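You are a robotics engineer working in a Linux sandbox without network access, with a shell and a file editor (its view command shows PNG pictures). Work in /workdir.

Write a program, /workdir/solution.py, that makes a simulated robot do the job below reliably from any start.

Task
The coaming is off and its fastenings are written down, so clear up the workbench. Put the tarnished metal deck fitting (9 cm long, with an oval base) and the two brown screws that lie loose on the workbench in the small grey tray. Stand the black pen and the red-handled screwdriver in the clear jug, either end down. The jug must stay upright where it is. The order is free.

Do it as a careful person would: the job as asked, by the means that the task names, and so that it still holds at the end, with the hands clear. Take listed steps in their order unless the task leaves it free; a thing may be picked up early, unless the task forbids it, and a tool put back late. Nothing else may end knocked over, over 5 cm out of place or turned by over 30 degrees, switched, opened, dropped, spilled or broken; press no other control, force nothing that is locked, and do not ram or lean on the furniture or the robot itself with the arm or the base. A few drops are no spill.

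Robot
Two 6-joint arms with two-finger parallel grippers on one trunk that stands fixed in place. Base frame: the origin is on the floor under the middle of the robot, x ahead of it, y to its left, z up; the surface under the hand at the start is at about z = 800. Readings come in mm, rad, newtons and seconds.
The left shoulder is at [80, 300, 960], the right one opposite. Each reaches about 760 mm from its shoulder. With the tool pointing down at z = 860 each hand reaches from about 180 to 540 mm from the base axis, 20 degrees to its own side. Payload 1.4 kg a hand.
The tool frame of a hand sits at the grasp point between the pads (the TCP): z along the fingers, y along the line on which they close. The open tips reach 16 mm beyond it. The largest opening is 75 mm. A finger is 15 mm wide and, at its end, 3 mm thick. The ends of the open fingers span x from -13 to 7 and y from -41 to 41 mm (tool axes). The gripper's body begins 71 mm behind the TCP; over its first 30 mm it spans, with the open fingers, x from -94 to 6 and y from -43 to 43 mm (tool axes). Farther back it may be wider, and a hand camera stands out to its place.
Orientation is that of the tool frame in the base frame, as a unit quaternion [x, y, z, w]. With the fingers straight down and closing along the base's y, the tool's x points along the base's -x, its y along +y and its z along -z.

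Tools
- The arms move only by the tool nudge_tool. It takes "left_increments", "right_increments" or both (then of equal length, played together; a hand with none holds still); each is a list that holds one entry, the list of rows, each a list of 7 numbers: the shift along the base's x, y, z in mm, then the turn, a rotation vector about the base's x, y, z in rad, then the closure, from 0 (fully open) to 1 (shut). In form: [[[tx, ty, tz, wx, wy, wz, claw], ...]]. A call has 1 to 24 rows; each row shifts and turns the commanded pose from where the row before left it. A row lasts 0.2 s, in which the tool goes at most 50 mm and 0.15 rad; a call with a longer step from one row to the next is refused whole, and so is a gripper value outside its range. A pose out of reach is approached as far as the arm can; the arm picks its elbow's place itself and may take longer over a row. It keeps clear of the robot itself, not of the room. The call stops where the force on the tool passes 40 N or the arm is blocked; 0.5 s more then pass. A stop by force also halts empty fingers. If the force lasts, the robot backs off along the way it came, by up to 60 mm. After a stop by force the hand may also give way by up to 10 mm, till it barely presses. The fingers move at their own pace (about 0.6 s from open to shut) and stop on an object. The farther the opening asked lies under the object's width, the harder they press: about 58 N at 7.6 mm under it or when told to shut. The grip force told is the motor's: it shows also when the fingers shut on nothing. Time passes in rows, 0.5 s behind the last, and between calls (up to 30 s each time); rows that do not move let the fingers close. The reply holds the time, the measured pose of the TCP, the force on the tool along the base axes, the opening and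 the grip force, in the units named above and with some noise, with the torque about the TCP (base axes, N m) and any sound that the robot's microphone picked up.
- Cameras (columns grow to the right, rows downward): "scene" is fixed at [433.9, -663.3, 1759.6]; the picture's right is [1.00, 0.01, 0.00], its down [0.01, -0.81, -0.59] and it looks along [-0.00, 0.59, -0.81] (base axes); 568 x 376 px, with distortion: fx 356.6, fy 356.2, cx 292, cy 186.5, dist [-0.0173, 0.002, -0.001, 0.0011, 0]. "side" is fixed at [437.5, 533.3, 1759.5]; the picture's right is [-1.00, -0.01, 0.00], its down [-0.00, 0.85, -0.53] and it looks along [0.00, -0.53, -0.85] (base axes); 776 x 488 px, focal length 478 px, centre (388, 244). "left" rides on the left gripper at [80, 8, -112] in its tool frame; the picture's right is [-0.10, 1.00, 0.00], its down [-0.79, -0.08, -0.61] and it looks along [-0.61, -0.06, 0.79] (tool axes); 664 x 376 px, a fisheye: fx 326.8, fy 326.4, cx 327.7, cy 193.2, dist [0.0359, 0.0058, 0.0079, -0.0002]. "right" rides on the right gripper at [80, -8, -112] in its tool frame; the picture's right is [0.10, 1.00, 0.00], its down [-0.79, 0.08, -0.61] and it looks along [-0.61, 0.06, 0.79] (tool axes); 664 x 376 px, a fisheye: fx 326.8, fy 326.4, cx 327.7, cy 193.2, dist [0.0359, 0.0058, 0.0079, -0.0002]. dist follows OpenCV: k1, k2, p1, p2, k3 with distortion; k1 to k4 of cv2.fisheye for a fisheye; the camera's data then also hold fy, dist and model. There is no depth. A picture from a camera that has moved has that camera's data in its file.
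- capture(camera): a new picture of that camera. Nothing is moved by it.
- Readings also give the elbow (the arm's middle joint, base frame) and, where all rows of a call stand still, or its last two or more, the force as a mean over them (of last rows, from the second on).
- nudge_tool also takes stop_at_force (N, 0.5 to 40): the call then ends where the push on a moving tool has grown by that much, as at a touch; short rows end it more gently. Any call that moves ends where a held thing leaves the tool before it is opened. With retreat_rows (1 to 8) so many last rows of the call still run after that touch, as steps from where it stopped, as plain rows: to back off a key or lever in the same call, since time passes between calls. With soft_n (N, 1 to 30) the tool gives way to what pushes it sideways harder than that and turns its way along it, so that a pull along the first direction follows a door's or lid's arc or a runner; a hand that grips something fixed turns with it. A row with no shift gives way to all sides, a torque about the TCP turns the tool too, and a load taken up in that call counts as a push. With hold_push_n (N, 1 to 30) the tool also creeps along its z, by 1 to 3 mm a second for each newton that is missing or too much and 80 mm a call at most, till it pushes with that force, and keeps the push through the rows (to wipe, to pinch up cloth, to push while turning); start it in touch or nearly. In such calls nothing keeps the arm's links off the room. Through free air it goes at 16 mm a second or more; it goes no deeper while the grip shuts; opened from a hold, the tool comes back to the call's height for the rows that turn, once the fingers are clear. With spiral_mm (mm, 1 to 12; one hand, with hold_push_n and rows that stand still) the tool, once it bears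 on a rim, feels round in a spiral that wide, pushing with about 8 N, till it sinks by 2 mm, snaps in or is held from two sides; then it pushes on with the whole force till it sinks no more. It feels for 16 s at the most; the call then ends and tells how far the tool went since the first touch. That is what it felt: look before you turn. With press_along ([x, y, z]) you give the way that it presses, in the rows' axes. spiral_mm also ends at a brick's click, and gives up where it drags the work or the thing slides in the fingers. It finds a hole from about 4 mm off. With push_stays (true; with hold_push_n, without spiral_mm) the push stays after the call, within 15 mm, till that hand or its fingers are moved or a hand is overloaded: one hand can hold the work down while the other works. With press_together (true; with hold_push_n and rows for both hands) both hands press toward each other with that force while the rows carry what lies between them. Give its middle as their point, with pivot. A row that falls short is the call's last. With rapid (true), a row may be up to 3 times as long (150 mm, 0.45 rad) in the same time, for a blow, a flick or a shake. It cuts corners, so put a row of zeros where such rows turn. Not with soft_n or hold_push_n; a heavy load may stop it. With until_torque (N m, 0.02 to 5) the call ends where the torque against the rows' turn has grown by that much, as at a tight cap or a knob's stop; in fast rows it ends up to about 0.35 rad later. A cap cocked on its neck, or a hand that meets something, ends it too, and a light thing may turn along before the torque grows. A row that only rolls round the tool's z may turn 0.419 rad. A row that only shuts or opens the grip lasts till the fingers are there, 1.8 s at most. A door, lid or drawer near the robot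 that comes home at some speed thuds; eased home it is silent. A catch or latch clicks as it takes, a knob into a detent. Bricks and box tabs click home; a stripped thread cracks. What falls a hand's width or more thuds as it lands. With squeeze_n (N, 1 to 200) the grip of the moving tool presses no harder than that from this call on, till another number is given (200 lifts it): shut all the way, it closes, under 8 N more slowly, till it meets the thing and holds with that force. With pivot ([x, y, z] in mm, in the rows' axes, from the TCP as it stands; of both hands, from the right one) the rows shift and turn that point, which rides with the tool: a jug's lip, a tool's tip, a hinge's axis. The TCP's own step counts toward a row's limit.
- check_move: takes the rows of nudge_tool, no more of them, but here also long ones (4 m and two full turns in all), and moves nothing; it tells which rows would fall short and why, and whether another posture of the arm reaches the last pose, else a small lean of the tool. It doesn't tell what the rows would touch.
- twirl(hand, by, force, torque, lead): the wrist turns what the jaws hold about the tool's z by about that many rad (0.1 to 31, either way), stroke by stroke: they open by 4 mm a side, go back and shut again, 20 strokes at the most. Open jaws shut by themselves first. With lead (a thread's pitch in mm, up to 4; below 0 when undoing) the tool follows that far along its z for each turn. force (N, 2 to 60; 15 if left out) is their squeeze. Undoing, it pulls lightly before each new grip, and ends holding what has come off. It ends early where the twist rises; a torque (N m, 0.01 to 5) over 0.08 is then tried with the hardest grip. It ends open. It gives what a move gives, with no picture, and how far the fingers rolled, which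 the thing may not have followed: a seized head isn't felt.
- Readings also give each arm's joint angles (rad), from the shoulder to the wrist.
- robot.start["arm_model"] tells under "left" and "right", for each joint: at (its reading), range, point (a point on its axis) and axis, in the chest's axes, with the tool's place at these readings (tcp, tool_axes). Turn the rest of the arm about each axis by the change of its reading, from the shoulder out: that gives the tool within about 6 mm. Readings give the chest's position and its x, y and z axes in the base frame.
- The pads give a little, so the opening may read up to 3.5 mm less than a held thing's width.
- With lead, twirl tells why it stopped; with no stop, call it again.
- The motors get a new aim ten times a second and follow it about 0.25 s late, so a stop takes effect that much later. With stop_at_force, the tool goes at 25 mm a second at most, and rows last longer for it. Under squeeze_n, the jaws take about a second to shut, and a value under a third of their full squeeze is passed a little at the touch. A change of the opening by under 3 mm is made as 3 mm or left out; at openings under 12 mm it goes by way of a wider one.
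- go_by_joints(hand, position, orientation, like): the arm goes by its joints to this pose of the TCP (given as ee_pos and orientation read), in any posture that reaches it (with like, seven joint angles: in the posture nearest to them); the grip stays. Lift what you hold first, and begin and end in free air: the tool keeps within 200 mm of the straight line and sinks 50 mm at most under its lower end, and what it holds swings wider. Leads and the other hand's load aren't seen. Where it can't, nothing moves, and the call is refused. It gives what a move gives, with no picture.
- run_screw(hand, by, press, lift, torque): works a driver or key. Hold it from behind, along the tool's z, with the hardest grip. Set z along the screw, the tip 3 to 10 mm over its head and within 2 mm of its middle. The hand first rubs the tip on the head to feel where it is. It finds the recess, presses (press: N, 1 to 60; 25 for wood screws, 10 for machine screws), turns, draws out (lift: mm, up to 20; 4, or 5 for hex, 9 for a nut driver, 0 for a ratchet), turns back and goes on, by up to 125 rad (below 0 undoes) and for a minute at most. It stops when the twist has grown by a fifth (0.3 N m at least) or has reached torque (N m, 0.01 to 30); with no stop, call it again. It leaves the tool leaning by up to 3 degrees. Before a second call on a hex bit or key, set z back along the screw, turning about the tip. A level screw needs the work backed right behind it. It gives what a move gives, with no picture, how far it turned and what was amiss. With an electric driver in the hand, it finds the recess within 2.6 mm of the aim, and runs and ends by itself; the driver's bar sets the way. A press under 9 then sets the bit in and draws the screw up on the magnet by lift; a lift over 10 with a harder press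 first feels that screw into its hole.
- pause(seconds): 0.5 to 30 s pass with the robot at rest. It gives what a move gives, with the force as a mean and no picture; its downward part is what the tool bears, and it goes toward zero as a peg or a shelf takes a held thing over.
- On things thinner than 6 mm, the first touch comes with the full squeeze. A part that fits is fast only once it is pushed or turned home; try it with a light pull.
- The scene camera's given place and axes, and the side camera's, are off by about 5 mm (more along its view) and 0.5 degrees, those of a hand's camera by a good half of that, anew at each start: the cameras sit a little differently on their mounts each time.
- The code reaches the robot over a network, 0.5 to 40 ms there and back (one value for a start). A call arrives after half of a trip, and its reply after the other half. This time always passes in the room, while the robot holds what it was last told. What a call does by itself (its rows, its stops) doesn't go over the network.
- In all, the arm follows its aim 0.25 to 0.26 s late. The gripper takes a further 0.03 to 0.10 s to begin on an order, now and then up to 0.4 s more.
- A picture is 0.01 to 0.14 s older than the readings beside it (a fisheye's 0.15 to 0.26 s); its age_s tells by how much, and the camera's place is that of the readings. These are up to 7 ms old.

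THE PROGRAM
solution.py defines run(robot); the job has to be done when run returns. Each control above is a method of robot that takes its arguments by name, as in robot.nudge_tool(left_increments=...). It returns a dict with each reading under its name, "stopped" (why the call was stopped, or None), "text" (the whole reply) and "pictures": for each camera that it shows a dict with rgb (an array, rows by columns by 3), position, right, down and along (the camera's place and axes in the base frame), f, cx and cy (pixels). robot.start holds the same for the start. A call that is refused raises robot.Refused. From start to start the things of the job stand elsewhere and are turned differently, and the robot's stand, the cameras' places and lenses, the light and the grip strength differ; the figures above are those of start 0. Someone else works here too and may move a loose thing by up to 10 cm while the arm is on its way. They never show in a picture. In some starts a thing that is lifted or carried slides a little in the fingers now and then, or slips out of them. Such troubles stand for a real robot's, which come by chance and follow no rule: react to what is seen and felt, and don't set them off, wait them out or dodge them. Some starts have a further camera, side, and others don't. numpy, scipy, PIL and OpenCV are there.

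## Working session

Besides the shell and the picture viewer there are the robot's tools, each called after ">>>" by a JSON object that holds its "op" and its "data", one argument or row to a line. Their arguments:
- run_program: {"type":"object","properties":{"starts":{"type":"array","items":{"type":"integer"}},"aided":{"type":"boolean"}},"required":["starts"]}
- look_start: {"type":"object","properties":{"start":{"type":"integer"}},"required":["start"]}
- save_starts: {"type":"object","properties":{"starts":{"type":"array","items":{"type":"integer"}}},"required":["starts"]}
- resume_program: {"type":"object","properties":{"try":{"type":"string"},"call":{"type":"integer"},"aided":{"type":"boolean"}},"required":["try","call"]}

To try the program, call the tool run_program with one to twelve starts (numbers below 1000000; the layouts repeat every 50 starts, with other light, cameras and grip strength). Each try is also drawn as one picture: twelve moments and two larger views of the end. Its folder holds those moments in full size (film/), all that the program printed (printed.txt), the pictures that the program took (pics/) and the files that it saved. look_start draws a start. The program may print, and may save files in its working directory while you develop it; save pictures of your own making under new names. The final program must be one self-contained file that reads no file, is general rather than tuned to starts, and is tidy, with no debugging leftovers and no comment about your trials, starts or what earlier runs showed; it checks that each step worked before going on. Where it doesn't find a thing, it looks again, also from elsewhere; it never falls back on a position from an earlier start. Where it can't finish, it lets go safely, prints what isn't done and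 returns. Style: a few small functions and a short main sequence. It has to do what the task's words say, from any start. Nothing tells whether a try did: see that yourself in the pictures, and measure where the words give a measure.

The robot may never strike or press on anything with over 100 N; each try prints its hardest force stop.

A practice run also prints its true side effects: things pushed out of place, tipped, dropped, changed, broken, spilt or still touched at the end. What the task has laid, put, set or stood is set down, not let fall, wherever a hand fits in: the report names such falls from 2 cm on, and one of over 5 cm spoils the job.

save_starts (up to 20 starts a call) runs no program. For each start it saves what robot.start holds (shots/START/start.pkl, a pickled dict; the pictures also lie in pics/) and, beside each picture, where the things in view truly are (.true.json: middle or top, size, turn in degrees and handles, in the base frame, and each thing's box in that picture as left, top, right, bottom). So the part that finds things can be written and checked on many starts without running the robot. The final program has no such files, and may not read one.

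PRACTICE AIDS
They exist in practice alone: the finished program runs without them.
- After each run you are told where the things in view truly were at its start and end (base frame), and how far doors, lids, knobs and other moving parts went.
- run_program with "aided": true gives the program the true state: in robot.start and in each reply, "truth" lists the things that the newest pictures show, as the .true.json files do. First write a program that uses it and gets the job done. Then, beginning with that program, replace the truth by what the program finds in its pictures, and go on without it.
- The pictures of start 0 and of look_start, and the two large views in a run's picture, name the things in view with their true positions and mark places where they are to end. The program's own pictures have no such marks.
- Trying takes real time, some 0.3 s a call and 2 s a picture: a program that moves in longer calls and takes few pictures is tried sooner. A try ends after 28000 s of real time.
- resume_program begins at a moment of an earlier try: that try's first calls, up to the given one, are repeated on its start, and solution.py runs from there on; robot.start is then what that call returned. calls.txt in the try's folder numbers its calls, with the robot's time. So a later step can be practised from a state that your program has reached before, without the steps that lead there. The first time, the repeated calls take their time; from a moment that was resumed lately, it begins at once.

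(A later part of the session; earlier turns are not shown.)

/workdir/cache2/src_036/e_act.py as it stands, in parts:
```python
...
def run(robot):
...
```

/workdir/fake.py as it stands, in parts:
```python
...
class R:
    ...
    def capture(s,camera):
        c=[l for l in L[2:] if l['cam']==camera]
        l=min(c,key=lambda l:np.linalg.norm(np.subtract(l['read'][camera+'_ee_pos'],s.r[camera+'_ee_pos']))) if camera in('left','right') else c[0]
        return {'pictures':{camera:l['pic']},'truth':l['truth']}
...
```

View /workdir/v/a.png

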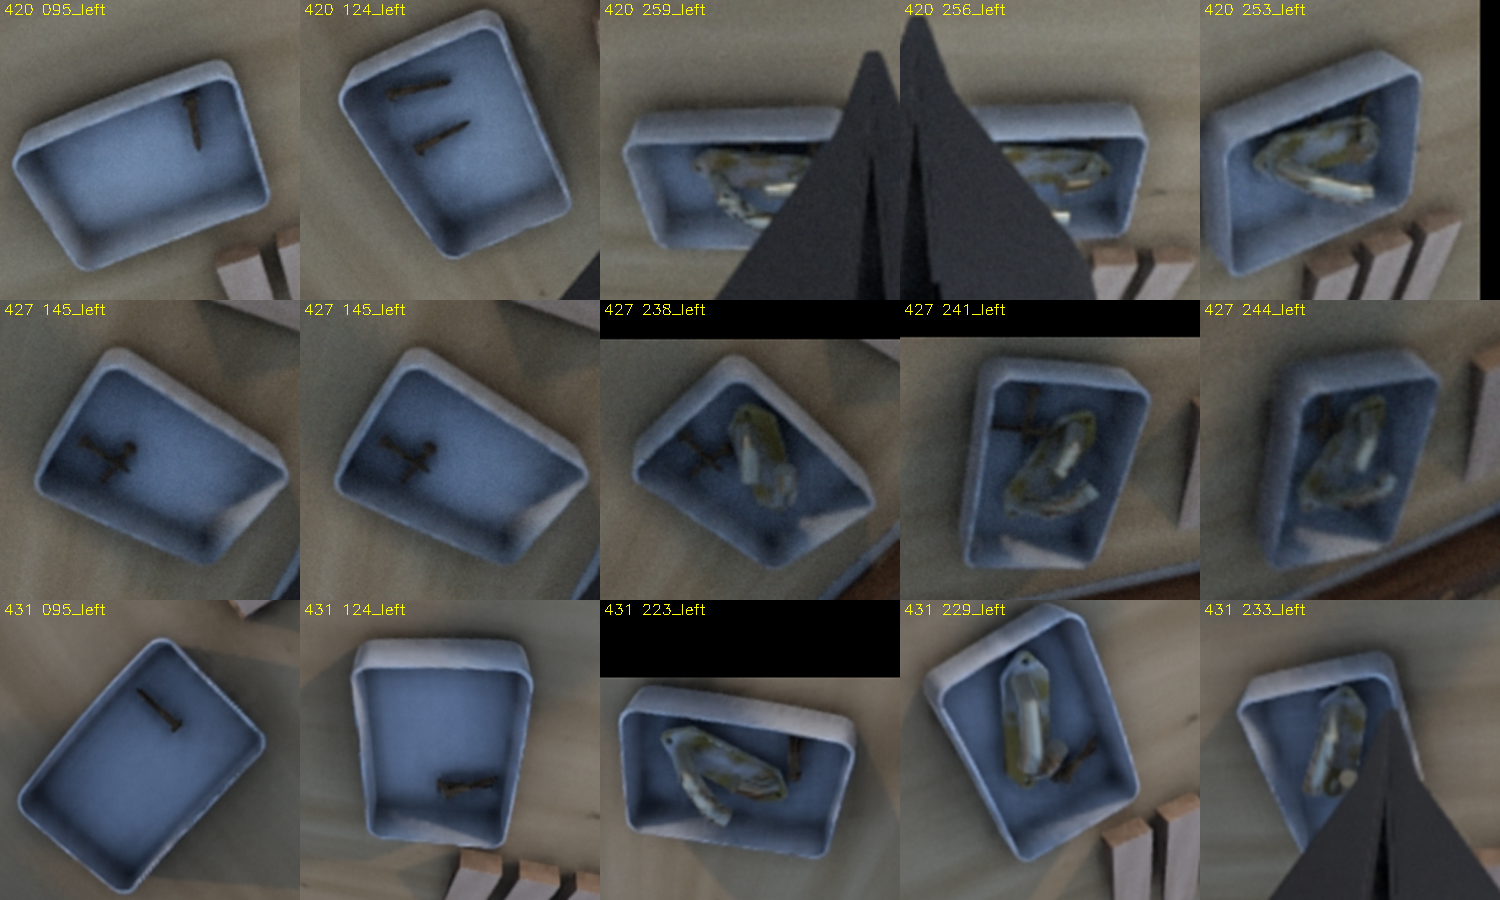

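>>> {"op": "run_program", "data": {
  "starts": [40,41,42,43,44,45,46,47,48,49],
  "aided": false
}}

```text
start 40: the program ran to its end; ended at 497 s after 266 calls; force stops 0; side effects: none; picture: runs/037_start40/film.png
truly, at the start (base frame, mm): red screwdriver middle [577.0, -363.0, 813.0], turned -3.0 degrees; measuring jug middle [595.0, -100.0, 872.0], turned 0.0 degrees; black pen middle [629.0, -283.0, 806.0], turned -154.0 degrees; old bronze screw middle [512.0, -7.0, 805.0], turned -78.0 degrees; screw tray middle [566.0, 195.0, 816.0], turned -11.0 degrees; old bronze screw middle [440.0, 164.0, 805.0], turned 69.0 degrees; fairlead middle [621.0, 48.0, 820.0], turned -167.0 degrees; wooden wedge middle [620.0, 290.0, 809.0], turned -180.0 degrees; wooden wedge middle [620.0, 336.0, 809.0], turned -180.0 degrees; wooden wedge middle [620.0, 382.0, 809.0], turned -180.0 degrees; spare pack release button middle [523.0, -440.0, 825.0], slid to -0.0 (shut 0.0, open 4.0); battery pack middle [580.0, -440.0, 822.0], turned 180.0 degrees; battery charger middle [610.0, -585.0, 824.0], turned 90.0 degrees; battery charger plug middle [595.0, -748.0, 875.0], turned -180.0 degrees; battery charger cord middle [608.0, -707.0, 811.0]; aft toe rail middle [738.0, 243.0, 819.0], turned 90.0 degrees
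truly, at the end (base frame, mm): red screwdriver middle [605.0, -111.0, 869.0], turned 164.0 degrees; measuring jug middle [594.0, -100.0, 872.0], turned 0.0 degrees; black pen middle [578.0, -96.0, 850.0], turned 64.0 degrees; old bronze screw middle [529.0, 115.0, 807.0], turned -14.0 degrees; screw tray middle [562.0, 128.0, 816.0], turned -14.0 degrees; old bronze screw middle [529.0, 128.0, 808.0], turned -10.0 degrees; fairlead middle [570.0, 129.0, 824.0], turned 133.0 degrees; spare pack release button middle [523.0, -440.0, 825.0], slid to -0.0 (shut 0.0, open 4.0); battery pack middle [580.0, -440.0, 822.0], turned 180.0 degrees; wooden wedge middle [620.0, 382.0, 809.0], turned -180.0 degrees; wooden wedge middle [620.0, 336.0, 809.0], turned -180.0 degrees; battery charger middle [610.0, -585.0, 824.0], turned 90.0 degrees; wooden wedge middle [620.0, 290.0, 809.0], turned -180.0 degrees; battery charger plug middle [595.0, -748.0, 875.0], turned -180.0 degrees
truly, parts that move: spare pack release button slides from 0 (shut) to 4 (open) mm: -0 at the start, -0 to -0 on the way, -0 at the end

start 41: the program ran to its end; ended at 393 s after 218 calls; force stops 0; side effects: none; picture: runs/037_start41/film.png
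truly, at the start (base frame, mm): red screwdriver middle [377.0, -107.0, 813.0], turned 142.0 degrees; measuring jug middle [545.0, -50.0, 872.0], turned 0.0 degrees; black pen middle [588.0, -209.0, 806.0], turned 108.0 degrees; old bronze screw middle [426.0, 152.0, 805.0], turned -80.0 degrees; screw tray middle [380.0, 291.0, 816.0], turned 151.0 degrees; old bronze screw middle [349.0, 73.0, 805.0], turned 64.0 degrees; fairlead middle [600.0, 176.0, 820.0], turned -65.0 degrees; spare pack release button middle [473.0, -390.0, 825.0], slid to -0.0 (shut 0.0, open 4.0); battery pack middle [530.0, -390.0, 822.0], turned 180.0 degrees; wooden wedge middle [570.0, 340.0, 809.0], turned -180.0 degrees; wooden wedge middle [570.0, 386.0, 809.0], turned -180.0 degrees; wooden wedge middle [570.0, 432.0, 809.0], turned -180.0 degrees; battery charger middle [560.0, -535.0, 824.0], turned 90.0 degrees; aft toe rail middle [688.0, 293.0, 819.0], turned 90.0 degrees; forward toe rail middle [688.0, -352.0, 819.0], turned 90.0 degrees; sanding block middle [755.0, 310.0, 815.0], turned 92.0 degrees
truly, at the end (base frame, mm): red screwdriver middle [557.0, -58.0, 869.0], turned 163.0 degrees; measuring jug middle [545.0, -50.0, 872.0], turned 0.0 degrees; black pen middle [541.0, -22.0, 867.0], turned 62.0 degrees; old bronze screw middle [351.0, 293.0, 809.0], turned 63.0 degrees; screw tray middle [384.0, 292.0, 816.0], turned 150.0 degrees; old bronze screw middle [349.0, 295.0, 813.0], turned 153.0 degrees; fairlead middle [390.0, 288.0, 824.0], turned -67.0 degrees; spare pack release button middle [473.0, -390.0, 825.0], slid to -0.0 (shut 0.0, open 4.0); battery pack middle [530.0, -390.0, 822.0], turned 180.0 degrees; wooden wedge middle [570.0, 432.0, 809.0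], turned -180.0 degrees; wooden wedge middle [570.0, 386.0, 809.0], turned -180.0 degrees; battery charger middle [560.0, -535.0, 824.0], turned 90.0 degrees; wooden wedge middle [570.0, 340.0, 809.0], turned -180.0 degrees; battery charger plug middle [545.0, -698.0, 875.0], turned -180.0 degrees; battery charger cord middle [558.0, -657.0, 811.0]
truly, parts that move: spare pack release button slides from 0 (shut) to 4 (open) mm: -0 at the start, -0 to -0 on the way, -0 at the end

start 42: the program ran to its end; ended at 427 s after 240 calls; force stops 0; side effects: none; picture: runs/037_start42/film.png
truly, at the start (base frame, mm): red screwdriver middle [290.0, -194.0, 813.0], turned -152.0 degrees; measuring jug middle [498.0, -112.0, 872.0], turned -172.0 degrees; black pen middle [586.0, -281.0, 806.0], turned -157.0 degrees; old bronze screw middle [359.0, 147.0, 805.0], turned 131.0 degrees; screw tray middle [404.0, 272.0, 816.0], turned 104.0 degrees; old bronze screw middle [434.0, 149.0, 805.0], turned 120.0 degrees; fairlead middle [512.0, 132.0, 820.0], turned -149.0 degrees; spare pack release button middle [473.0, -440.0, 825.0], slid to -0.0 (shut 0.0, open 4.0); wooden wedge middle [570.0, 290.0, 809.0], turned -180.0 degrees; wooden wedge middle [570.0, 336.0, 809.0], turned -180.0 degrees; wooden wedge middle [570.0, 382.0, 809.0], turned -180.0 degrees; battery pack middle [530.0, -440.0, 822.0], turned 180.0 degrees; aft toe rail middle [688.0, 243.0, 819.0], turned 90.0 degrees; forward toe rail middle [688.0, -402.0, 819.0], turned 90.0 degrees; battery charger middle [560.0, -585.0, 824.0], turned 90.0 degrees; sanding block middle [755.0, 260.0, 815.0], turned 92.0 degrees
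truly, at the end (base frame, mm): red screwdriver middle [522.0, -85.0, 869.0], turned -116.0 degrees; measuring jug middle [498.0, -112.0, 872.0], turned -172.0 degrees; black pen middle [542.0, -122.0, 868.0], turned -29.0 degrees; old bronze screw middle [388.0, 308.0, 807.0], turned -179.0 degrees; screw tray middle [404.0, 267.0, 816.0], turned 104.0 degrees; old bronze screw middle [392.0, 294.0, 807.0], turned -165.0 degrees; fairlead middle [406.0, 261.0, 824.0], turned -105.0 degrees; spare pack release button middle [473.0, -440.0, 825.0], slid to -0.0 (shut 0.0, open 4.0); battery pack middle [530.0, -440.0, 822.0], turned 180.0 degrees; wooden wedge middle [570.0, 382.0, 809.0], turned -180.0 degrees; wooden wedge middle [570.0, 336.0, 809.0], turned -180.0 degrees; battery charger middle [560.0, -585.0, 824.0], turned 90.0 degrees; wooden wedge middle [570.0, 290.0, 809.0], turned -180.0 degrees; battery charger plug middle [545.0, -748.0, 875.0], turned -180.0 degrees; battery charger cord middle [558.0, -707.0, 811.0]; forward toe rail middle [688.0, -402.0, 819.0], turned 90.0 degrees
truly, parts that move: spare pack release button slides from 0 (shut) to 4 (open) mm: -0 at the start, -0 to -0 on the way, -0 at the end

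start 43: the program ran to its end; ended at 441 s after 233 calls; force stops 0; side effects: none; picture: runs/037_start43/film.png
truly, at the start (base frame, mm): red screwdriver middle [334.0, -82.0, 813.0], turned 144.0 degrees; measuring jug middle [481.0, 57.0, 872.0], turned 173.0 degrees; black pen middle [467.0, -201.0, 806.0], turned -28.0 degrees; old bronze screw middle [312.0, 87.0, 805.0], turned -23.0 degrees; screw tray middle [445.0, 235.0, 816.0], turned 151.0 degrees; old bronze screw middle [292.0, 310.0, 805.0], turned 81.0 degrees; fairlead middle [629.0, 131.0, 820.0], turned -94.0 degrees; spare pack release button middle [473.0, -340.0, 825.0], slid to -0.0 (shut 0.0, open 4.0); battery pack middle [530.0, -340.0, 822.0], turned 180.0 degrees; wooden wedge middle [570.0, 390.0, 809.0], turned -180.0 degrees; wooden wedge middle [570.0, 436.0, 809.0], turned -180.0 degrees; wooden wedge middle [570.0, 482.0, 809.0], turned -180.0 degrees; battery charger middle [560.0, -485.0, 824.0], turned 90.0 degrees; forward toe rail middle [688.0, -302.0, 819.0], turned 90.0 degrees; aft toe rail middle [688.0, 343.0, 819.0], turned 90.0 degrees; battery charger cord middle [558.0, -607.0, 811.0]
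truly, at the end (base frame, mm): red screwdriver middle [503.0, 80.0, 869.0], turned -106.0 degrees; measuring jug middle [481.0, 57.0, 872.0], turned 173.0 degrees; black pen middle [505.0, 26.0, 867.0], turned -66.0 degrees; old bronze screw middle [413.0, 241.0, 807.0], turned -27.0 degrees; screw tray middle [446.0, 238.0, 816.0], turned 150.0 degrees; old bronze screw middle [412.0, 249.0, 809.0], turned -26.0 degrees; fairlead middle [465.0, 238.0, 824.0], turned -41.0 degrees; spare pack release button middle [473.0, -340.0, 825.0], slid to -0.0 (shut 0.0, open 4.0); battery pack middle [530.0, -340.0, 822.0], turned 180.0 degrees; wooden wedge middle [570.0, 436.0, 809.0], turned -180.0 degrees; wooden wedge middle [570.0, 482.0, 809.0], turned -180.0 degrees; battery charger middle [560.0, -485.0, 824.0], turned 90.0 degrees; wooden wedge middle [570.0, 390.0, 809.0], turned -180.0 degrees; battery charger plug middle [545.0, -648.0, 875.0], turned -180.0 degrees; battery charger cord middle [558.0, -607.0, 811.0]
truly, parts that move: spare pack release button slides from 0 (shut) to 4 (open) mm: -0 at the start, -0 to -0 on the way, -0 at the end
the screw isn't in the fingers

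start 44: the program ran to its end; ended at 433 s after 238 calls; force stops 0; side effects: none; picture: runs/037_start44/film.png
truly, at the start (base frame, mm): red screwdriver middle [398.0, -95.0, 813.0], turned 62.0 degrees; measuring jug middle [595.0, -50.0, 872.0], turned 0.0 degrees; black pen middle [622.0, -313.0, 806.0], turned 14.0 degrees; old bronze screw middle [489.0, 77.0, 805.0], turned -15.0 degrees; screw tray middle [601.0, 204.0, 816.0], turned -175.0 degrees; old bronze screw middle [301.0, 223.0, 805.0], turned -69.0 degrees; fairlead middle [637.0, 118.0, 820.0], turned -178.0 degrees; spare pack release button middle [523.0, -390.0, 825.0], slid to -0.0 (shut 0.0, open 4.0); battery pack middle [580.0, -390.0, 822.0], turned 180.0 degrees; wooden wedge middle [620.0, 340.0, 809.0], turned -180.0 degrees; wooden wedge middle [620.0, 386.0, 809.0], turned -180.0 degrees; wooden wedge middle [620.0, 432.0, 809.0], turned -180.0 degrees; battery charger middle [610.0, -535.0, 824.0], turned 90.0 degrees; aft toe rail middle [738.0, 293.0, 819.0], turned 90.0 degrees; forward toe rail middle [738.0, -352.0, 819.0], turned 90.0 degrees; sanding block middle [805.0, 310.0, 815.0], turned 92.0 degrees
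truly, at the end (base frame, mm): red screwdriver middle [596.0, -23.0, 869.0], turned -112.0 degrees; measuring jug middle [595.0, -50.0, 872.0], turned 0.0 degrees; black pen middle [610.0, -57.0, 868.0], turned -16.0 degrees; old bronze screw middle [635.0, 213.0, 813.0], turned 11.0 degrees; screw tray middle [602.0, 204.0, 816.0], turned -175.0 degrees; old bronze screw middle [629.0, 222.0, 808.0], turned -96.0 degrees; fairlead middle [595.0, 200.0, 824.0], turned 163.0 degrees; spare pack release button middle [523.0, -390.0, 825.0], slid to -0.0 (shut 0.0, open 4.0); battery pack middle [580.0, -390.0, 822.0], turned 180.0 degrees; wooden wedge middle [620.0, 432.0, 809.0], turned -180.0 degrees; wooden wedge middle [620.0, 386.0, 809.0], turned -180.0 degrees; wooden wedge middle [620.0, 340.0, 809.0], turned -180.0 degrees; battery charger middle [610.0, -535.0, 824.0], turned 90.0 degrees; battery charger plug middle [595.0, -698.0, 875.0], turned -180.0 degrees; battery charger cord middle [608.0, -657.0, 811.0]
truly, parts that move: spare pack release button slides from 0 (shut) to 4 (open) mm: -0 at the start, -0 to -0 on the way, -0 at the end

start 45: the program ran to its end; ended at 391 s after 217 calls; force stops 0; side effects: none; picture: runs/037_start45/film.png
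truly, at the start (base frame, mm): red screwdriver middle [382.0, -199.0, 813.0], turned 119.0 degrees; measuring jug middle [558.0, -115.0, 872.0], turned -79.0 degrees; black pen middle [521.0, -302.0, 806.0], turned 93.0 degrees; old bronze screw middle [311.0, 36.0, 805.0], turned 106.0 degrees; screw tray middle [421.0, 155.0, 816.0], turned -76.0 degrees; old bronze screw middle [464.0, 43.0, 805.0], turned -25.0 degrees; fairlead middle [611.0, 79.0, 820.0], turned 171.0 degrees; spare pack release button middle [473.0, -440.0, 825.0], slid to -0.0 (shut 0.0, open 4.0); wooden wedge middle [570.0, 290.0, 809.0], turned -180.0 degrees; wooden wedge middle [570.0, 336.0, 809.0], turned -180.0 degrees; wooden wedge middle [570.0, 382.0, 809.0], turned -180.0 degrees; battery pack middle [530.0, -440.0, 822.0], turned 180.0 degrees; aft toe rail middle [688.0, 243.0, 819.0], turned 90.0 degrees; forward toe rail middle [688.0, -402.0, 819.0], turned 90.0 degrees; battery charger middle [560.0, -585.0, 824.0], turned 90.0 degrees; sanding block middle [755.0, 260.0, 815.0], turned 92.0 degrees
truly, at the end (base frame, mm): red screwdriver middle [578.0, -106.0, 868.0], turned 165.0 degrees; measuring jug middle [558.0, -115.0, 872.0], turned -79.0 degrees; black pen middle [548.0, -65.0, 866.0], turned 102.0 degrees; old bronze screw middle [402.0, 182.0, 808.0], turned -170.0 degrees; screw tray middle [422.0, 150.0, 816.0], turned -76.0 degrees; old bronze screw middle [398.0, 174.0, 813.0], turned -72.0 degrees; fairlead middle [428.0, 148.0, 828.0], turned 116.0 degrees; spare pack release button middle [473.0, -440.0, 825.0], slid to -0.0 (shut 0.0, open 4.0); battery pack middle [530.0, -440.0, 822.0], turned 180.0 degrees; wooden wedge middle [570.0, 382.0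, 809.0], turned -180.0 degrees; wooden wedge middle [570.0, 336.0, 809.0], turned -180.0 degrees; battery charger middle [560.0, -585.0, 824.0], turned 90.0 degrees; wooden wedge middle [570.0, 290.0, 809.0], turned -180.0 degrees; battery charger plug middle [545.0, -748.0, 875.0], turned -180.0 degrees; battery charger cord middle [558.0, -707.0, 811.0]; forward toe rail middle [688.0, -402.0, 819.0], turned 90.0 degrees
truly, parts that move: spare pack release button slides from 0 (shut) to 4 (open) mm: -0 at the start, -0 to -0 on the way, -0 at the end

start 46: the program ran to its end; ended at 459 s after 248 calls; force stops 0; side effects: none; picture: runs/037_start46/film.png
truly, at the start (base frame, mm): red screwdriver middle [464.0, -244.0, 813.0], turned -21.0 degrees; measuring jug middle [595.0, -50.0, 872.0], turned 0.0 degrees; black pen middle [650.0, -205.0, 806.0], turned -108.0 degrees; old bronze screw middle [529.0, 104.0, 805.0], turned -116.0 degrees; screw tray middle [569.0, 231.0, 816.0], turned -97.0 degrees; old bronze screw middle [394.0, 140.0, 805.0], turned -64.0 degrees; fairlead middle [654.0, 87.0, 820.0], turned 129.0 degrees; spare pack release button middle [523.0, -390.0, 825.0], slid to -0.0 (shut 0.0, open 4.0); battery pack middle [580.0, -390.0, 822.0], turned 180.0 degrees; wooden wedge middle [620.0, 340.0, 809.0], turned -180.0 degrees; wooden wedge middle [620.0, 386.0, 809.0], turned -180.0 degrees; wooden wedge middle [620.0, 432.0, 809.0], turned -180.0 degrees; battery charger middle [610.0, -535.0, 824.0], turned 90.0 degrees; aft toe rail middle [738.0, 293.0, 819.0], turned 90.0 degrees; forward toe rail middle [738.0, -352.0, 819.0], turned 90.0 degrees; sanding block middle [805.0, 310.0, 815.0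], turned 92.0 degrees
truly, at the end (base frame, mm): red screwdriver middle [606.0, -49.0, 868.0], turned 173.0 degrees; measuring jug middle [595.0, -50.0, 872.0], turned 0.0 degrees; black pen middle [590.0, -19.0, 868.0], turned 66.0 degrees; old bronze screw middle [562.0, 260.0, 808.0], turned 175.0 degrees; screw tray middle [569.0, 222.0, 816.0], turned -97.0 degrees; fairlead middle [567.0, 218.0, 830.0], turned 88.0 degrees; spare pack release button middle [523.0, -390.0, 825.0], slid to -0.0 (shut 0.0, open 4.0); battery pack middle [580.0, -390.0, 822.0], turned 180.0 degrees; wooden wedge middle [620.0, 432.0, 809.0], turned -180.0 degrees; wooden wedge middle [620.0, 386.0, 809.0], turned -180.0 degrees; wooden wedge middle [620.0, 340.0, 809.0], turned -180.0 degrees; battery charger middle [610.0, -535.0, 824.0], turned 90.0 degrees; battery charger plug middle [595.0, -698.0, 875.0], turned -180.0 degrees; battery charger cord middle [608.0, -657.0, 811.0]
truly, parts that move: spare pack release button slides from 0 (shut) to 4 (open) mm: -0 at the start, -0 to -0 on the way, -0 at the end

start 47: the program ran to its end; ended at 342 s after 193 calls; force stops 0; side effects: none; picture: runs/037_start47/film.png
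truly, at the start (base frame, mm): red screwdriver middle [323.0, -250.0, 813.0], turned -115.0 degrees; measuring jug middle [536.0, -69.0, 872.0], turned 98.0 degrees; black pen middle [427.0, -331.0, 806.0], turned -80.0 degrees; old bronze screw middle [439.0, 127.0, 805.0], turned -35.0 degrees; screw tray middle [423.0, 381.0, 816.0], turned 31.0 degrees; old bronze screw middle [321.0, 259.0, 805.0], turned -136.0 degrees; fairlead middle [587.0, 220.0, 820.0], turned 98.0 degrees; spare pack release button middle [473.0, -340.0, 825.0], slid to -0.0 (shut 0.0, open 4.0); battery pack middle [530.0, -340.0, 822.0], turned 180.0 degrees; wooden wedge middle [570.0, 390.0, 809.0], turned -180.0 degrees; wooden wedge middle [570.0, 436.0, 809.0], turned -180.0 degrees; battery charger middle [560.0, -485.0, 824.0], turned 90.0 degrees; wooden wedge middle [570.0, 482.0, 809.0], turned -180.0 degrees; forward toe rail middle [688.0, -302.0, 819.0], turned 90.0 degrees; aft toe rail middle [688.0, 343.0, 819.0], turned 90.0 degrees; battery charger cord middle [558.0, -607.0, 811.0]
truly, at the end (base frame, mm): red screwdriver middle [544.0, -60.0, 868.0], turned -112.0 degrees; measuring jug middle [536.0, -69.0, 872.0], turned 98.0 degrees; black pen middle [569.0, -91.0, 867.0], turned -8.0 degrees; old bronze screw middle [448.0, 413.0, 808.0], turned -61.0 degrees; screw tray middle [421.0, 379.0, 816.0], turned 31.0 degrees; old bronze screw middle [437.0, 405.0, 808.0], turned 111.0 degrees; fairlead middle [415.0, 375.0, 827.0], turned -139.0 degrees; spare pack release button middle [473.0, -340.0, 825.0], slid to -0.0 (shut 0.0, open 4.0); battery pack middle [530.0, -340.0, 822.0], turned 180.0 degrees; battery charger middle [560.0, -485.0, 824.0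], turned 90.0 degrees; wooden wedge middle [570.0, 436.0, 809.0], turned -180.0 degrees; wooden wedge middle [570.0, 482.0, 809.0], turned -180.0 degrees; wooden wedge middle [570.0, 390.0, 809.0], turned -180.0 degrees; battery charger plug middle [545.0, -648.0, 875.0], turned -180.0 degrees; battery charger cord middle [558.0, -607.0, 811.0]; green extension plug middle [607.0, -702.0, 875.0], turned 90.0 degrees
truly, parts that move: spare pack release button slides from 0 (shut) to 4 (open) mm: -0 at the start, -0 to -0 on the way, -0 at the end

start 48: the program ran to its end; ended at 429 s after 238 calls; force stops 0; side effects: none; picture: runs/037_start48/film.png
truly, at the start (base frame, mm): red screwdriver middle [439.0, -288.0, 813.0], turned -60.0 degrees; measuring jug middle [645.0, -50.0, 872.0], turned 0.0 degrees; black pen middle [633.0, -137.0, 806.0], turned -2.0 degrees; old bronze screw middle [586.0, 87.0, 805.0], turned -62.0 degrees; screw tray middle [493.0, 319.0, 816.0], turned -21.0 degrees; old bronze screw middle [521.0, 94.0, 805.0], turned 125.0 degrees; fairlead middle [666.0, 99.0, 820.0], turned -172.0 degrees; spare pack release button middle [573.0, -390.0, 825.0], slid to -0.0 (shut 0.0, open 4.0); battery pack middle [630.0, -390.0, 822.0], turned 180.0 degrees; wooden wedge middle [670.0, 340.0, 809.0], turned -180.0 degrees; wooden wedge middle [670.0, 386.0, 809.0], turned -180.0 degrees; wooden wedge middle [670.0, 432.0, 809.0], turned -180.0 degrees; battery charger middle [660.0, -535.0, 824.0], turned 90.0 degrees; aft toe rail middle [788.0, 293.0, 819.0], turned 90.0 degrees; forward toe rail middle [788.0, -352.0, 819.0], turned 90.0 degrees; battery charger cord middle [658.0, -657.0, 811.0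]
truly, at the end (base frame, mm): red screwdriver middle [655.0, -55.0, 869.0], turned 178.0 degrees; measuring jug middle [645.0, -50.0, 872.0], turned 0.0 degrees; black pen middle [643.0, -21.0, 867.0], turned 74.0 degrees; old bronze screw middle [459.0, 314.0, 807.0], turned -29.0 degrees; screw tray middle [495.0, 320.0, 816.0], turned -21.0 degrees; old bronze screw middle [463.0, 326.0, 810.0], turned -101.0 degrees; fairlead middle [510.0, 316.0, 824.0], turned 154.0 degrees; spare pack release button middle [573.0, -390.0, 825.0], slid to -0.0 (shut 0.0, open 4.0); battery pack middle [630.0, -390.0, 822.0], turned 180.0 degrees; wooden wedge middle [670.0, 432.0, 809.0], turned -180.0 degrees; wooden wedge middle [670.0, 386.0, 809.0], turned -180.0 degrees; battery charger middle [660.0, -535.0, 824.0], turned 90.0 degrees; wooden wedge middle [670.0, 340.0, 809.0], turned -180.0 degrees
truly, parts that move: spare pack release button slides from 0 (shut) to 4 (open) mm: -0 at the start, -0 to -0 on the way, -0 at the end

start 49: the program ran to its end; ended at 454 s after 246 calls; force stops 0; side effects: none; picture: runs/037_start49/film.png
truly, at the start (base frame, mm): red screwdriver middle [471.0, -185.0, 813.0], turned 32.0 degrees; measuring jug middle [545.0, -50.0, 872.0], turned 0.0 degrees; black pen middle [542.0, -312.0, 806.0], turned 165.0 degrees; old bronze screw middle [427.0, 56.0, 805.0], turned -159.0 degrees; screw tray middle [492.0, 215.0, 816.0], turned 178.0 degrees; old bronze screw middle [270.0, 288.0, 805.0], turned -96.0 degrees; fairlead middle [504.0, 86.0, 820.0], turned 62.0 degrees; spare pack release button middle [473.0, -390.0, 825.0], slid to -0.0 (shut 0.0, open 4.0); battery pack middle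 [530.0, -390.0, 822.0], turned 180.0 degrees; wooden wedge middle [570.0, 340.0, 809.0], turned -180.0 degrees; wooden wedge middle [570.0, 386.0, 809.0], turned -180.0 degrees; wooden wedge middle [570.0, 432.0, 809.0], turned -180.0 degrees; battery charger middle [560.0, -535.0, 824.0], turned 90.0 degrees; aft toe rail middle [688.0, 293.0, 819.0], turned 90.0 degrees; forward toe rail middle [688.0, -352.0, 819.0], turned 90.0 degrees; sanding block middle [755.0, 310.0, 815.0], turned 92.0 degrees
truly, at the end (base frame, mm): red screwdriver middle [557.0, -55.0, 869.0], turned 173.0 degrees; measuring jug middle [545.0, -50.0, 872.0], turned 0.0 degrees; black pen middle [539.0, -21.0, 867.0], turned 67.0 degrees; old bronze screw middle [588.0, 231.0, 808.0], turned 171.0 degrees; screw tray middle [551.0, 215.0, 816.0], turned 178.0 degrees; old bronze screw middle [589.0, 230.0, 814.0], turned 81.0 degrees; fairlead middle [540.0, 214.0, 824.0], turned -34.0 degrees; spare pack release button middle [473.0, -390.0, 825.0], slid to -0.0 (shut 0.0, open 4.0); battery pack middle [530.0, -390.0, 822.0], turned 180.0 degrees; wooden wedge middle [570.0, 432.0, 809.0], turned -180.0 degrees; wooden wedge middle [570.0, 386.0, 809.0], turned -180.0 degrees; wooden wedge middle [570.0, 340.0, 809.0], turned -180.0 degrees; battery charger middle [560.0, -535.0, 824.0], turned 90.0 degrees; battery charger plug middle [545.0, -698.0, 875.0], turned -180.0 degrees; battery charger cord middle [558.0, -657.0, 811.0]
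truly, parts that move: spare pack release button slides from 0 (shut) to 4 (open) mm: -0 at the start, -0 to -0 on the way, -0 at the end
```

```bash
cd /workdir; export OMP_NUM_THREADS=1 OPENBLAS_NUM_THREADS=1; cp solution.py cache2/solution_037.py; python3 crop.py 037_start46:569,222 037_start40:562,128 037_start49:551,215; for s in 40 41 42 43 44 45 46 47 48 49; do echo $s: $(cat runs/037_start$s/printed.txt); done
```

```text
40:
41:
42:
43: the screw isn't in the fingers
44:
45:
46:
47:
48:
49:
```

View /workdir/v/a.png

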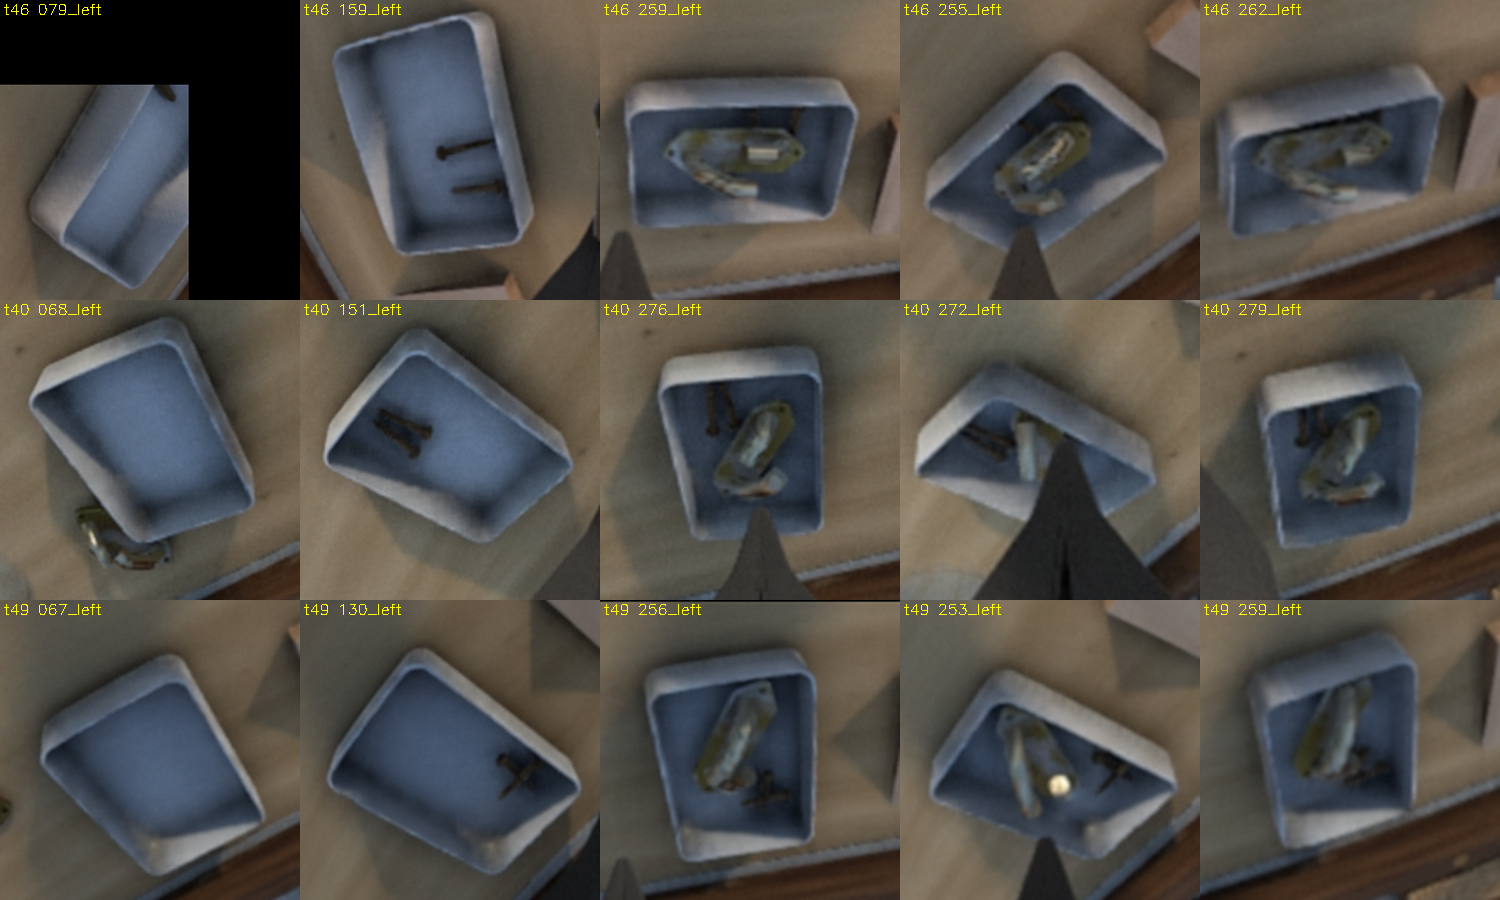

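View /workdir/runs/037_start40/film.png

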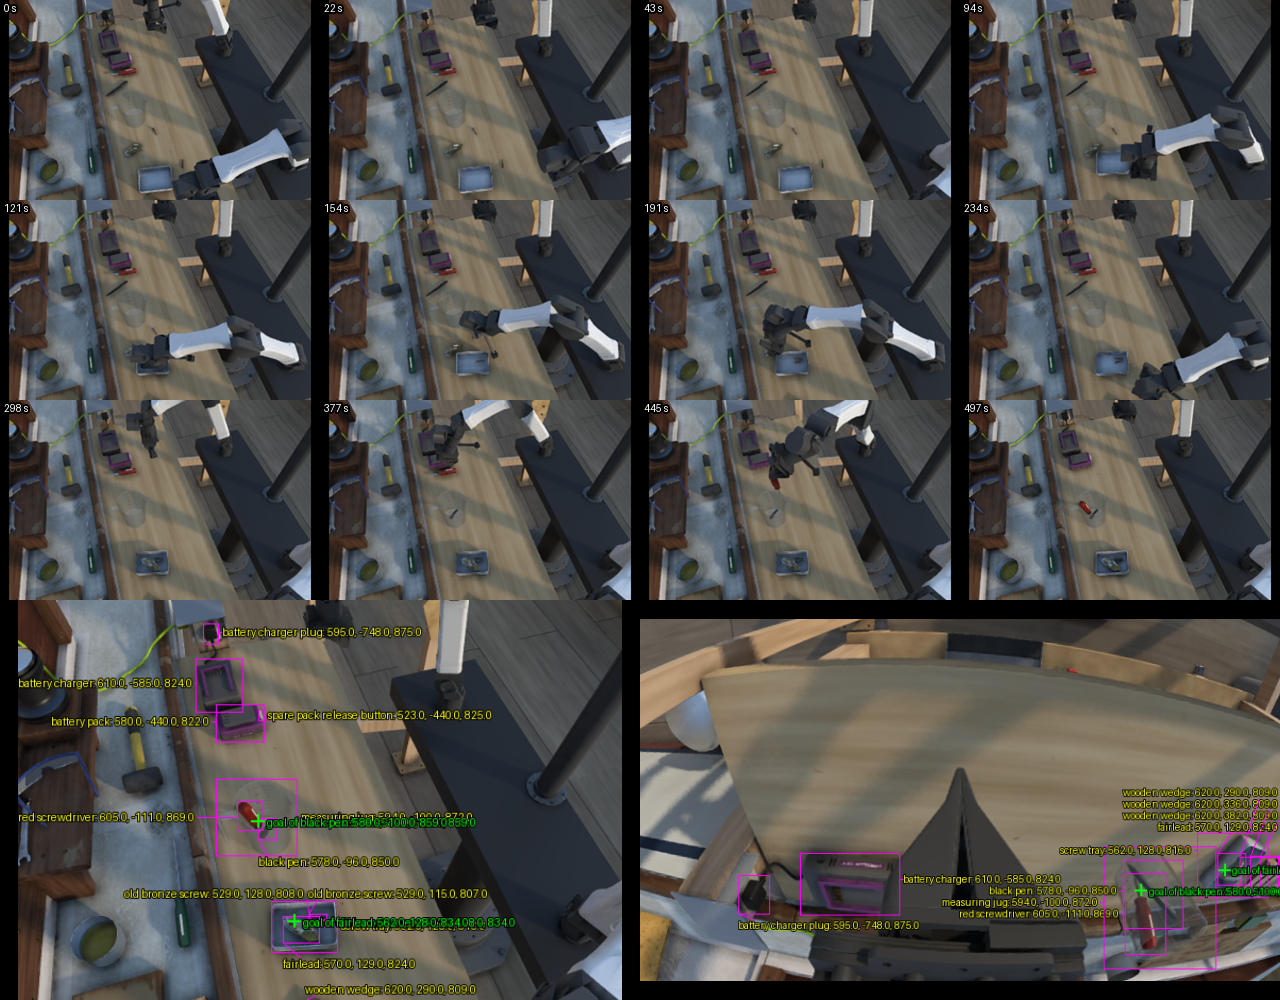

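View /workdir/runs/037_start49/film.png

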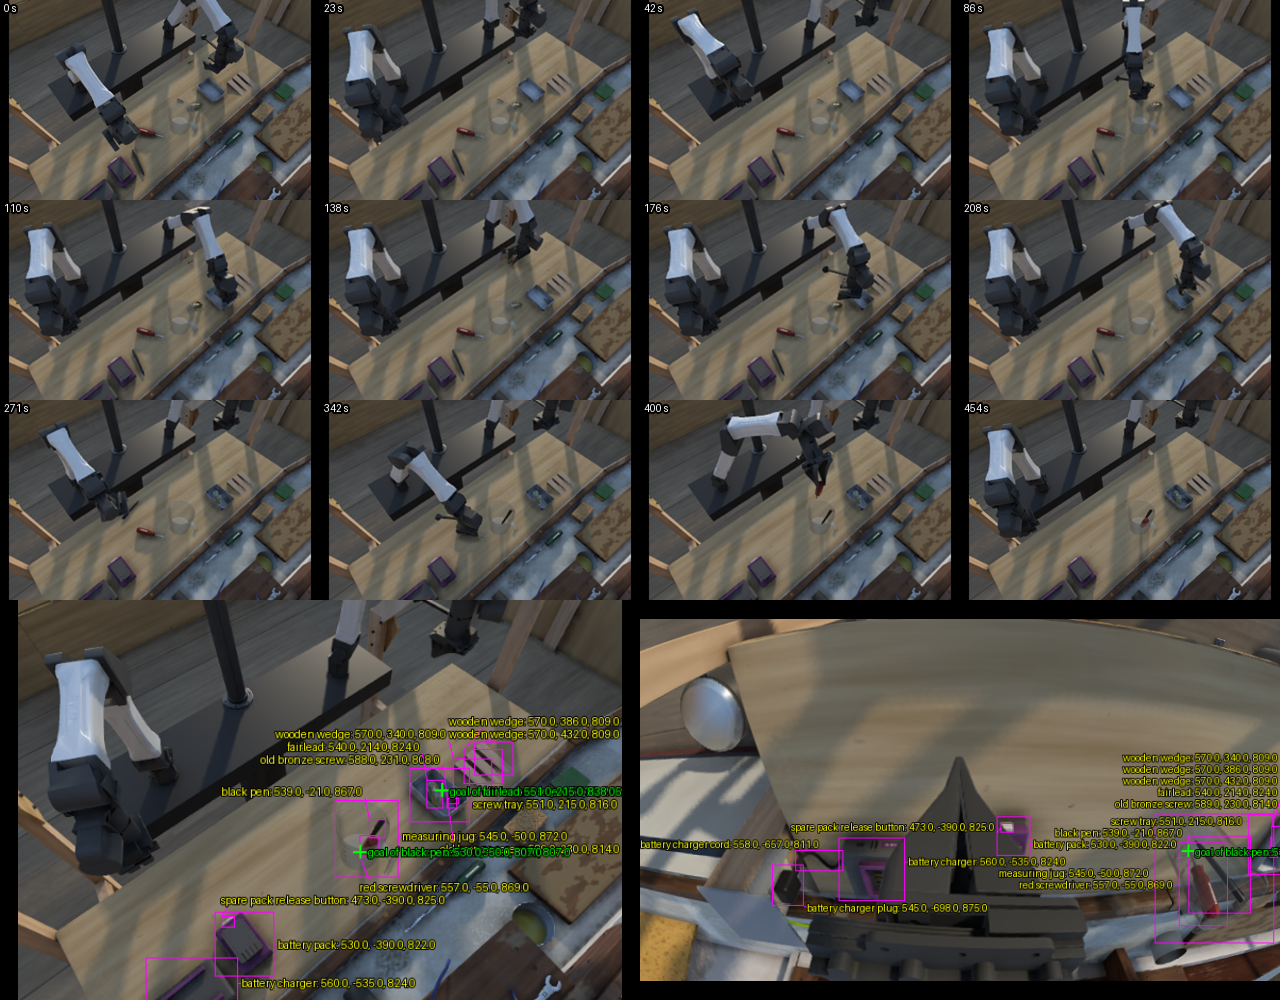

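```bash
cd /workdir; ls runs/037_start40/pics | grep png | tr '\n' ' '; echo; cut -c1-170 runs/037_start40/calls.txt | sed -n '175,235p'; ls runs/037_start43/pics | grep png | tr '\n' ' '
```

```text
000_left.png 000_right.png 000_scene.png 000_side.png 009_left.png 013_left.png 016_left.png 020_left.png 023_left.png 027_right.png 030_right.png 034_right.png 037_right.png 041_right.png 042_scene.png 043_side.png 047_left.png 065_left.png 068_left.png 083_left.png 099_left.png 113_left.png 137_left.png 151_left.png 166_right.png 192_right.png 206_right.png 219_right.png 244_right.png 258_right.png 272_left.png 276_left.png 279_left.png 282_left.png 285_left.png 288_right.png 291_right.png 294_right.png 297_right.png 301_right.png 302_scene.png 303_side.png 
175 343.1 s pause
176 343.1 s capture
177 349.2 s nudge_tool
178 352.7 s nudge_tool
179 353.9 s nudge_tool
180 355.4 s nudge_tool
181 356.9 s nudge_tool
182 358.4 s nudge_tool
183 359.3 s nudge_tool
184 360.6 s nudge_tool
185 362.9 s nudge_tool
186 370.0 s nudge_tool
187 371.0 s pause
188 371.0 s capture
189 377.1 s nudge_tool
190 378.0 s nudge_tool
191 378.9 s nudge_tool
192 380.4 s nudge_tool
193 382.0 s nudge_tool
194 383.5 s nudge_tool
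195 384.6 s nudge_tool
196 386.1 s nudge_tool
197 387.4 s nudge_tool
198 389.2 s nudge_tool
199 394.9 s nudge_tool
200 395.8 s nudge_tool
201 397.0 s nudge_tool
202 398.5 s nudge_tool
203 400.0 s nudge_tool
204 401.5 s nudge_tool
205 402.4 s nudge_tool
206 403.8 s nudge_tool
207 405.5 s nudge_tool
208 413.1 s nudge_tool
209 415.0 s nudge_tool
210 416.0 s pause
211 416.0 s capture
212 420.5 s nudge_tool
213 421.4 s nudge_tool
214 422.5 s nudge_tool
215 424.1 s nudge_tool
216 425.6 s nudge_tool
217 427.1 s nudge_tool
218 428.6 s nudge_tool
219 430.1 s nudge_tool
220 431.5 s nudge_tool
221 433.2 s nudge_tool
222 438.6 s nudge_tool
223 439.6 s pause
224 439.6 s capture
225 444.7 s nudge_tool
226 447.9 s nudge_tool
227 448.8 s nudge_tool
228 450.3 s nudge_tool
229 451.8 s nudge_tool
230 453.4 s nudge_tool
231 454.3 s nudge_tool
232 455.6 s nudge_tool
233 457.9 s nudge_tool
234 461.3 s nudge_tool
235 464.1 s nudge_tool
000_left.png 000_right.png 000_scene.png 000_side.png 009_left.png 013_left.png 016_left.png 020_left.png 023_left.png 027_right.png 031_right.png 034_right.png 038_right.png 041_right.png 042_scene.png 043_side.png 047_left.png 064_left.png 068_left.png 071_left.png 086_left.png 100_left.png 115_left.png 128_left.png 142_left.png 156_right.png 181_left.png 196_left.png 210_right.png 225_right.png 238_left.png 241_left.png 245_left.png 248_left.png 251_left.png 254_right.png 257_right.png 260_right.png 264_right.png 267_right.png 268_scene.png 269_side.png 
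```

```bash
cd /workdir; python3 - <<'E'
import cv2,numpy as np
def row(run,names):
    out=[]
    for n in names:
        im=cv2.imread(f'runs/{run}/pics/{n}.png'); im=cv2.resize(im,(531,301)); cv2.putText(im,run[-2:]+' '+n,(3,14),0,.5,(0,255,255),1); out.append(im)
    return np.hstack(out)
cv2.imwrite('v/a.png',np.vstack([row('037_start40',['166_right','192_right','206_right']),row('037_start40',['219_right','258_right','291_right']),row('037_start43',['047_left','064_left','071_left'])]))
E
```

```text
(no output)
```

View /workdir/v/a.png

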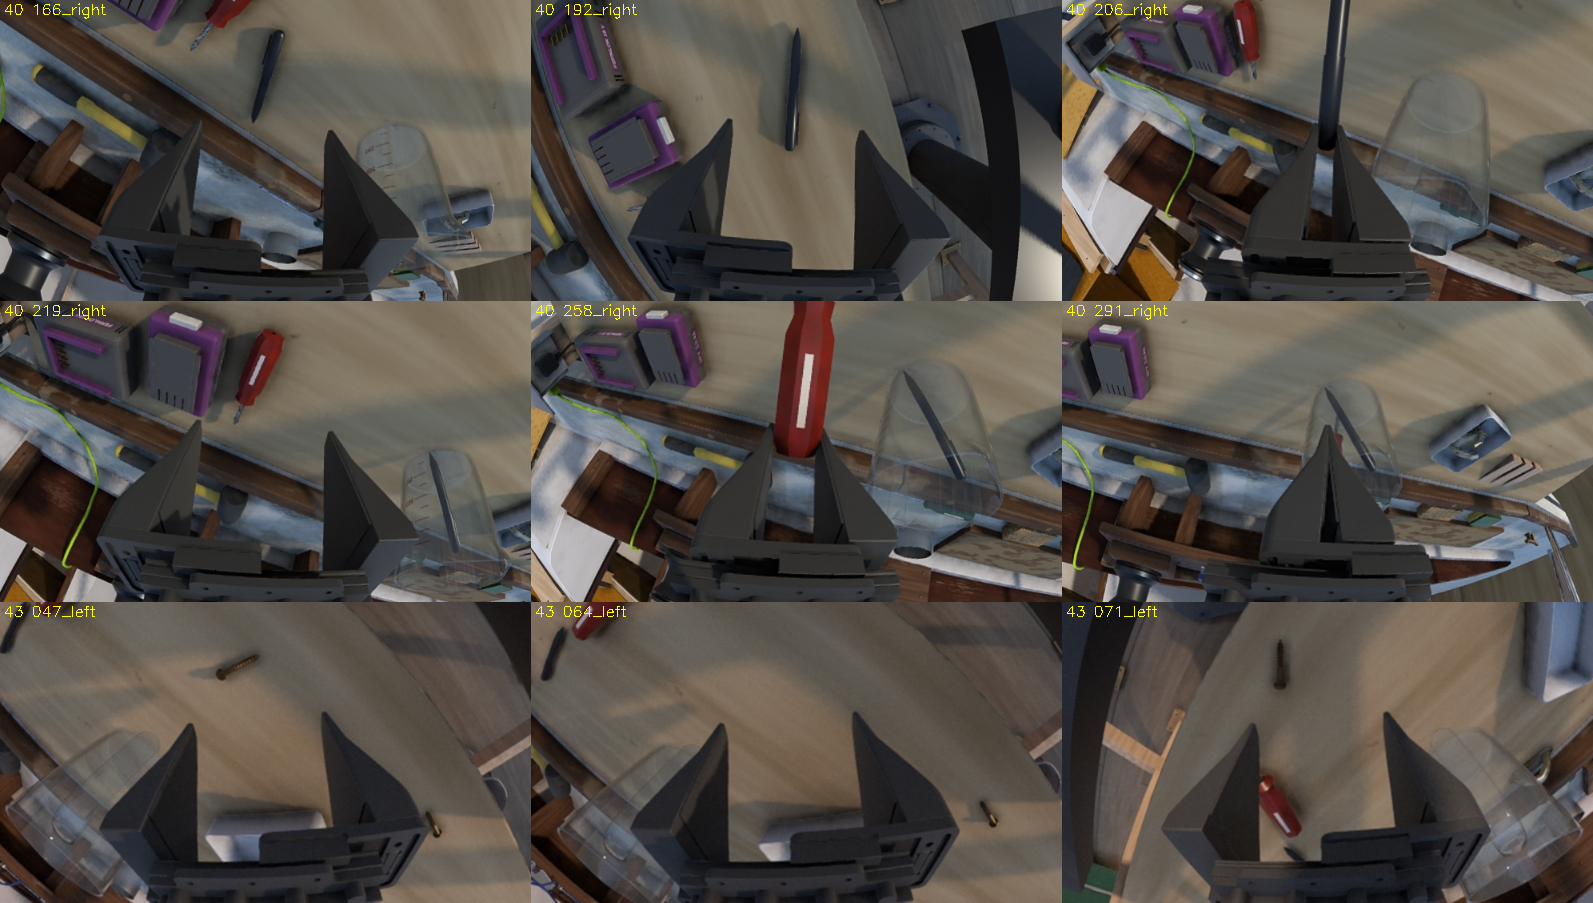

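```bash
cd /workdir; sed -n '160,176p' runs/037_start40/calls.txt; head -3 runs/037_start40/calls.txt; cat resume_hook.py | head -30; cat > probe5.py <<'E'
def run(robot):
    s = robot.start
    print({k: s[k] for k in s if k.startswith("right_") and "joint" not in k}, s.get("stopped"))
    for cam in ("side", "right"):
        r = robot.capture(camera=cam)
        for t in r.get("truth", []):
            if "pen" in t["name"] or "jug" in t["name"]:
                print(cam, t)
E
cat runs/037_start40/pics/206_right.json | head -c 600
```

```text
160 316.6 s nudge_tool
161 318.7 s nudge_tool
162 319.8 s pause
163 319.8 s capture
164 324.8 s nudge_tool
165 325.9 s nudge_tool
166 326.8 s nudge_tool
167 328.3 s nudge_tool
168 329.9 s nudge_tool
169 331.4 s nudge_tool
170 332.7 s nudge_tool
171 334.2 s nudge_tool
172 335.5 s nudge_tool
173 337.3 s nudge_tool
174 342.1 s nudge_tool
175 343.1 s pause
176 343.1 s capture
1 3.5 s nudge_tool
2 5.5 s nudge_tool
3 7.2 s nudge_tool

# ======== resume wrapper
_run2 = run
class _Fresh:
    def __init__(s, r):
        s.r, s.Refused = r, r.Refused
        rows = [[[0, 0, 0, 0, 0, 0, 0]] * 6]
        r.nudge_tool(left_increments=rows, right_increments=rows)
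        s.start = dict(r.pause(seconds=1)); s.start['pictures'] = {}
        for cam in ('left', 'right', 'scene', 'side'):
            try: s.start['pictures'].update(r.capture(camera=cam)['pictures'])
            except Exception: pass
    def __getattr__(s, n): return getattr(s.r, n)
def run(robot): _run2(_Fresh(robot))
{"position": [366.2, -164.0, 1039.8], "right": [-0.0738, 0.9241, -0.3748], "down": [0.4811, 0.3623, 0.7983], "along": [0.8736, -0.1215, -0.4714], "f": 326.8, "cx": 327.7, "cy": 193.2, "fy": 326.4, "dist": [0.0359, 0.0058, 0.0079, -0.0002], "model": "fisheye", "age_s": 0.178}
```

```bash
cd /workdir; cp probe5.py solution.py
```

```text
(no output)
```

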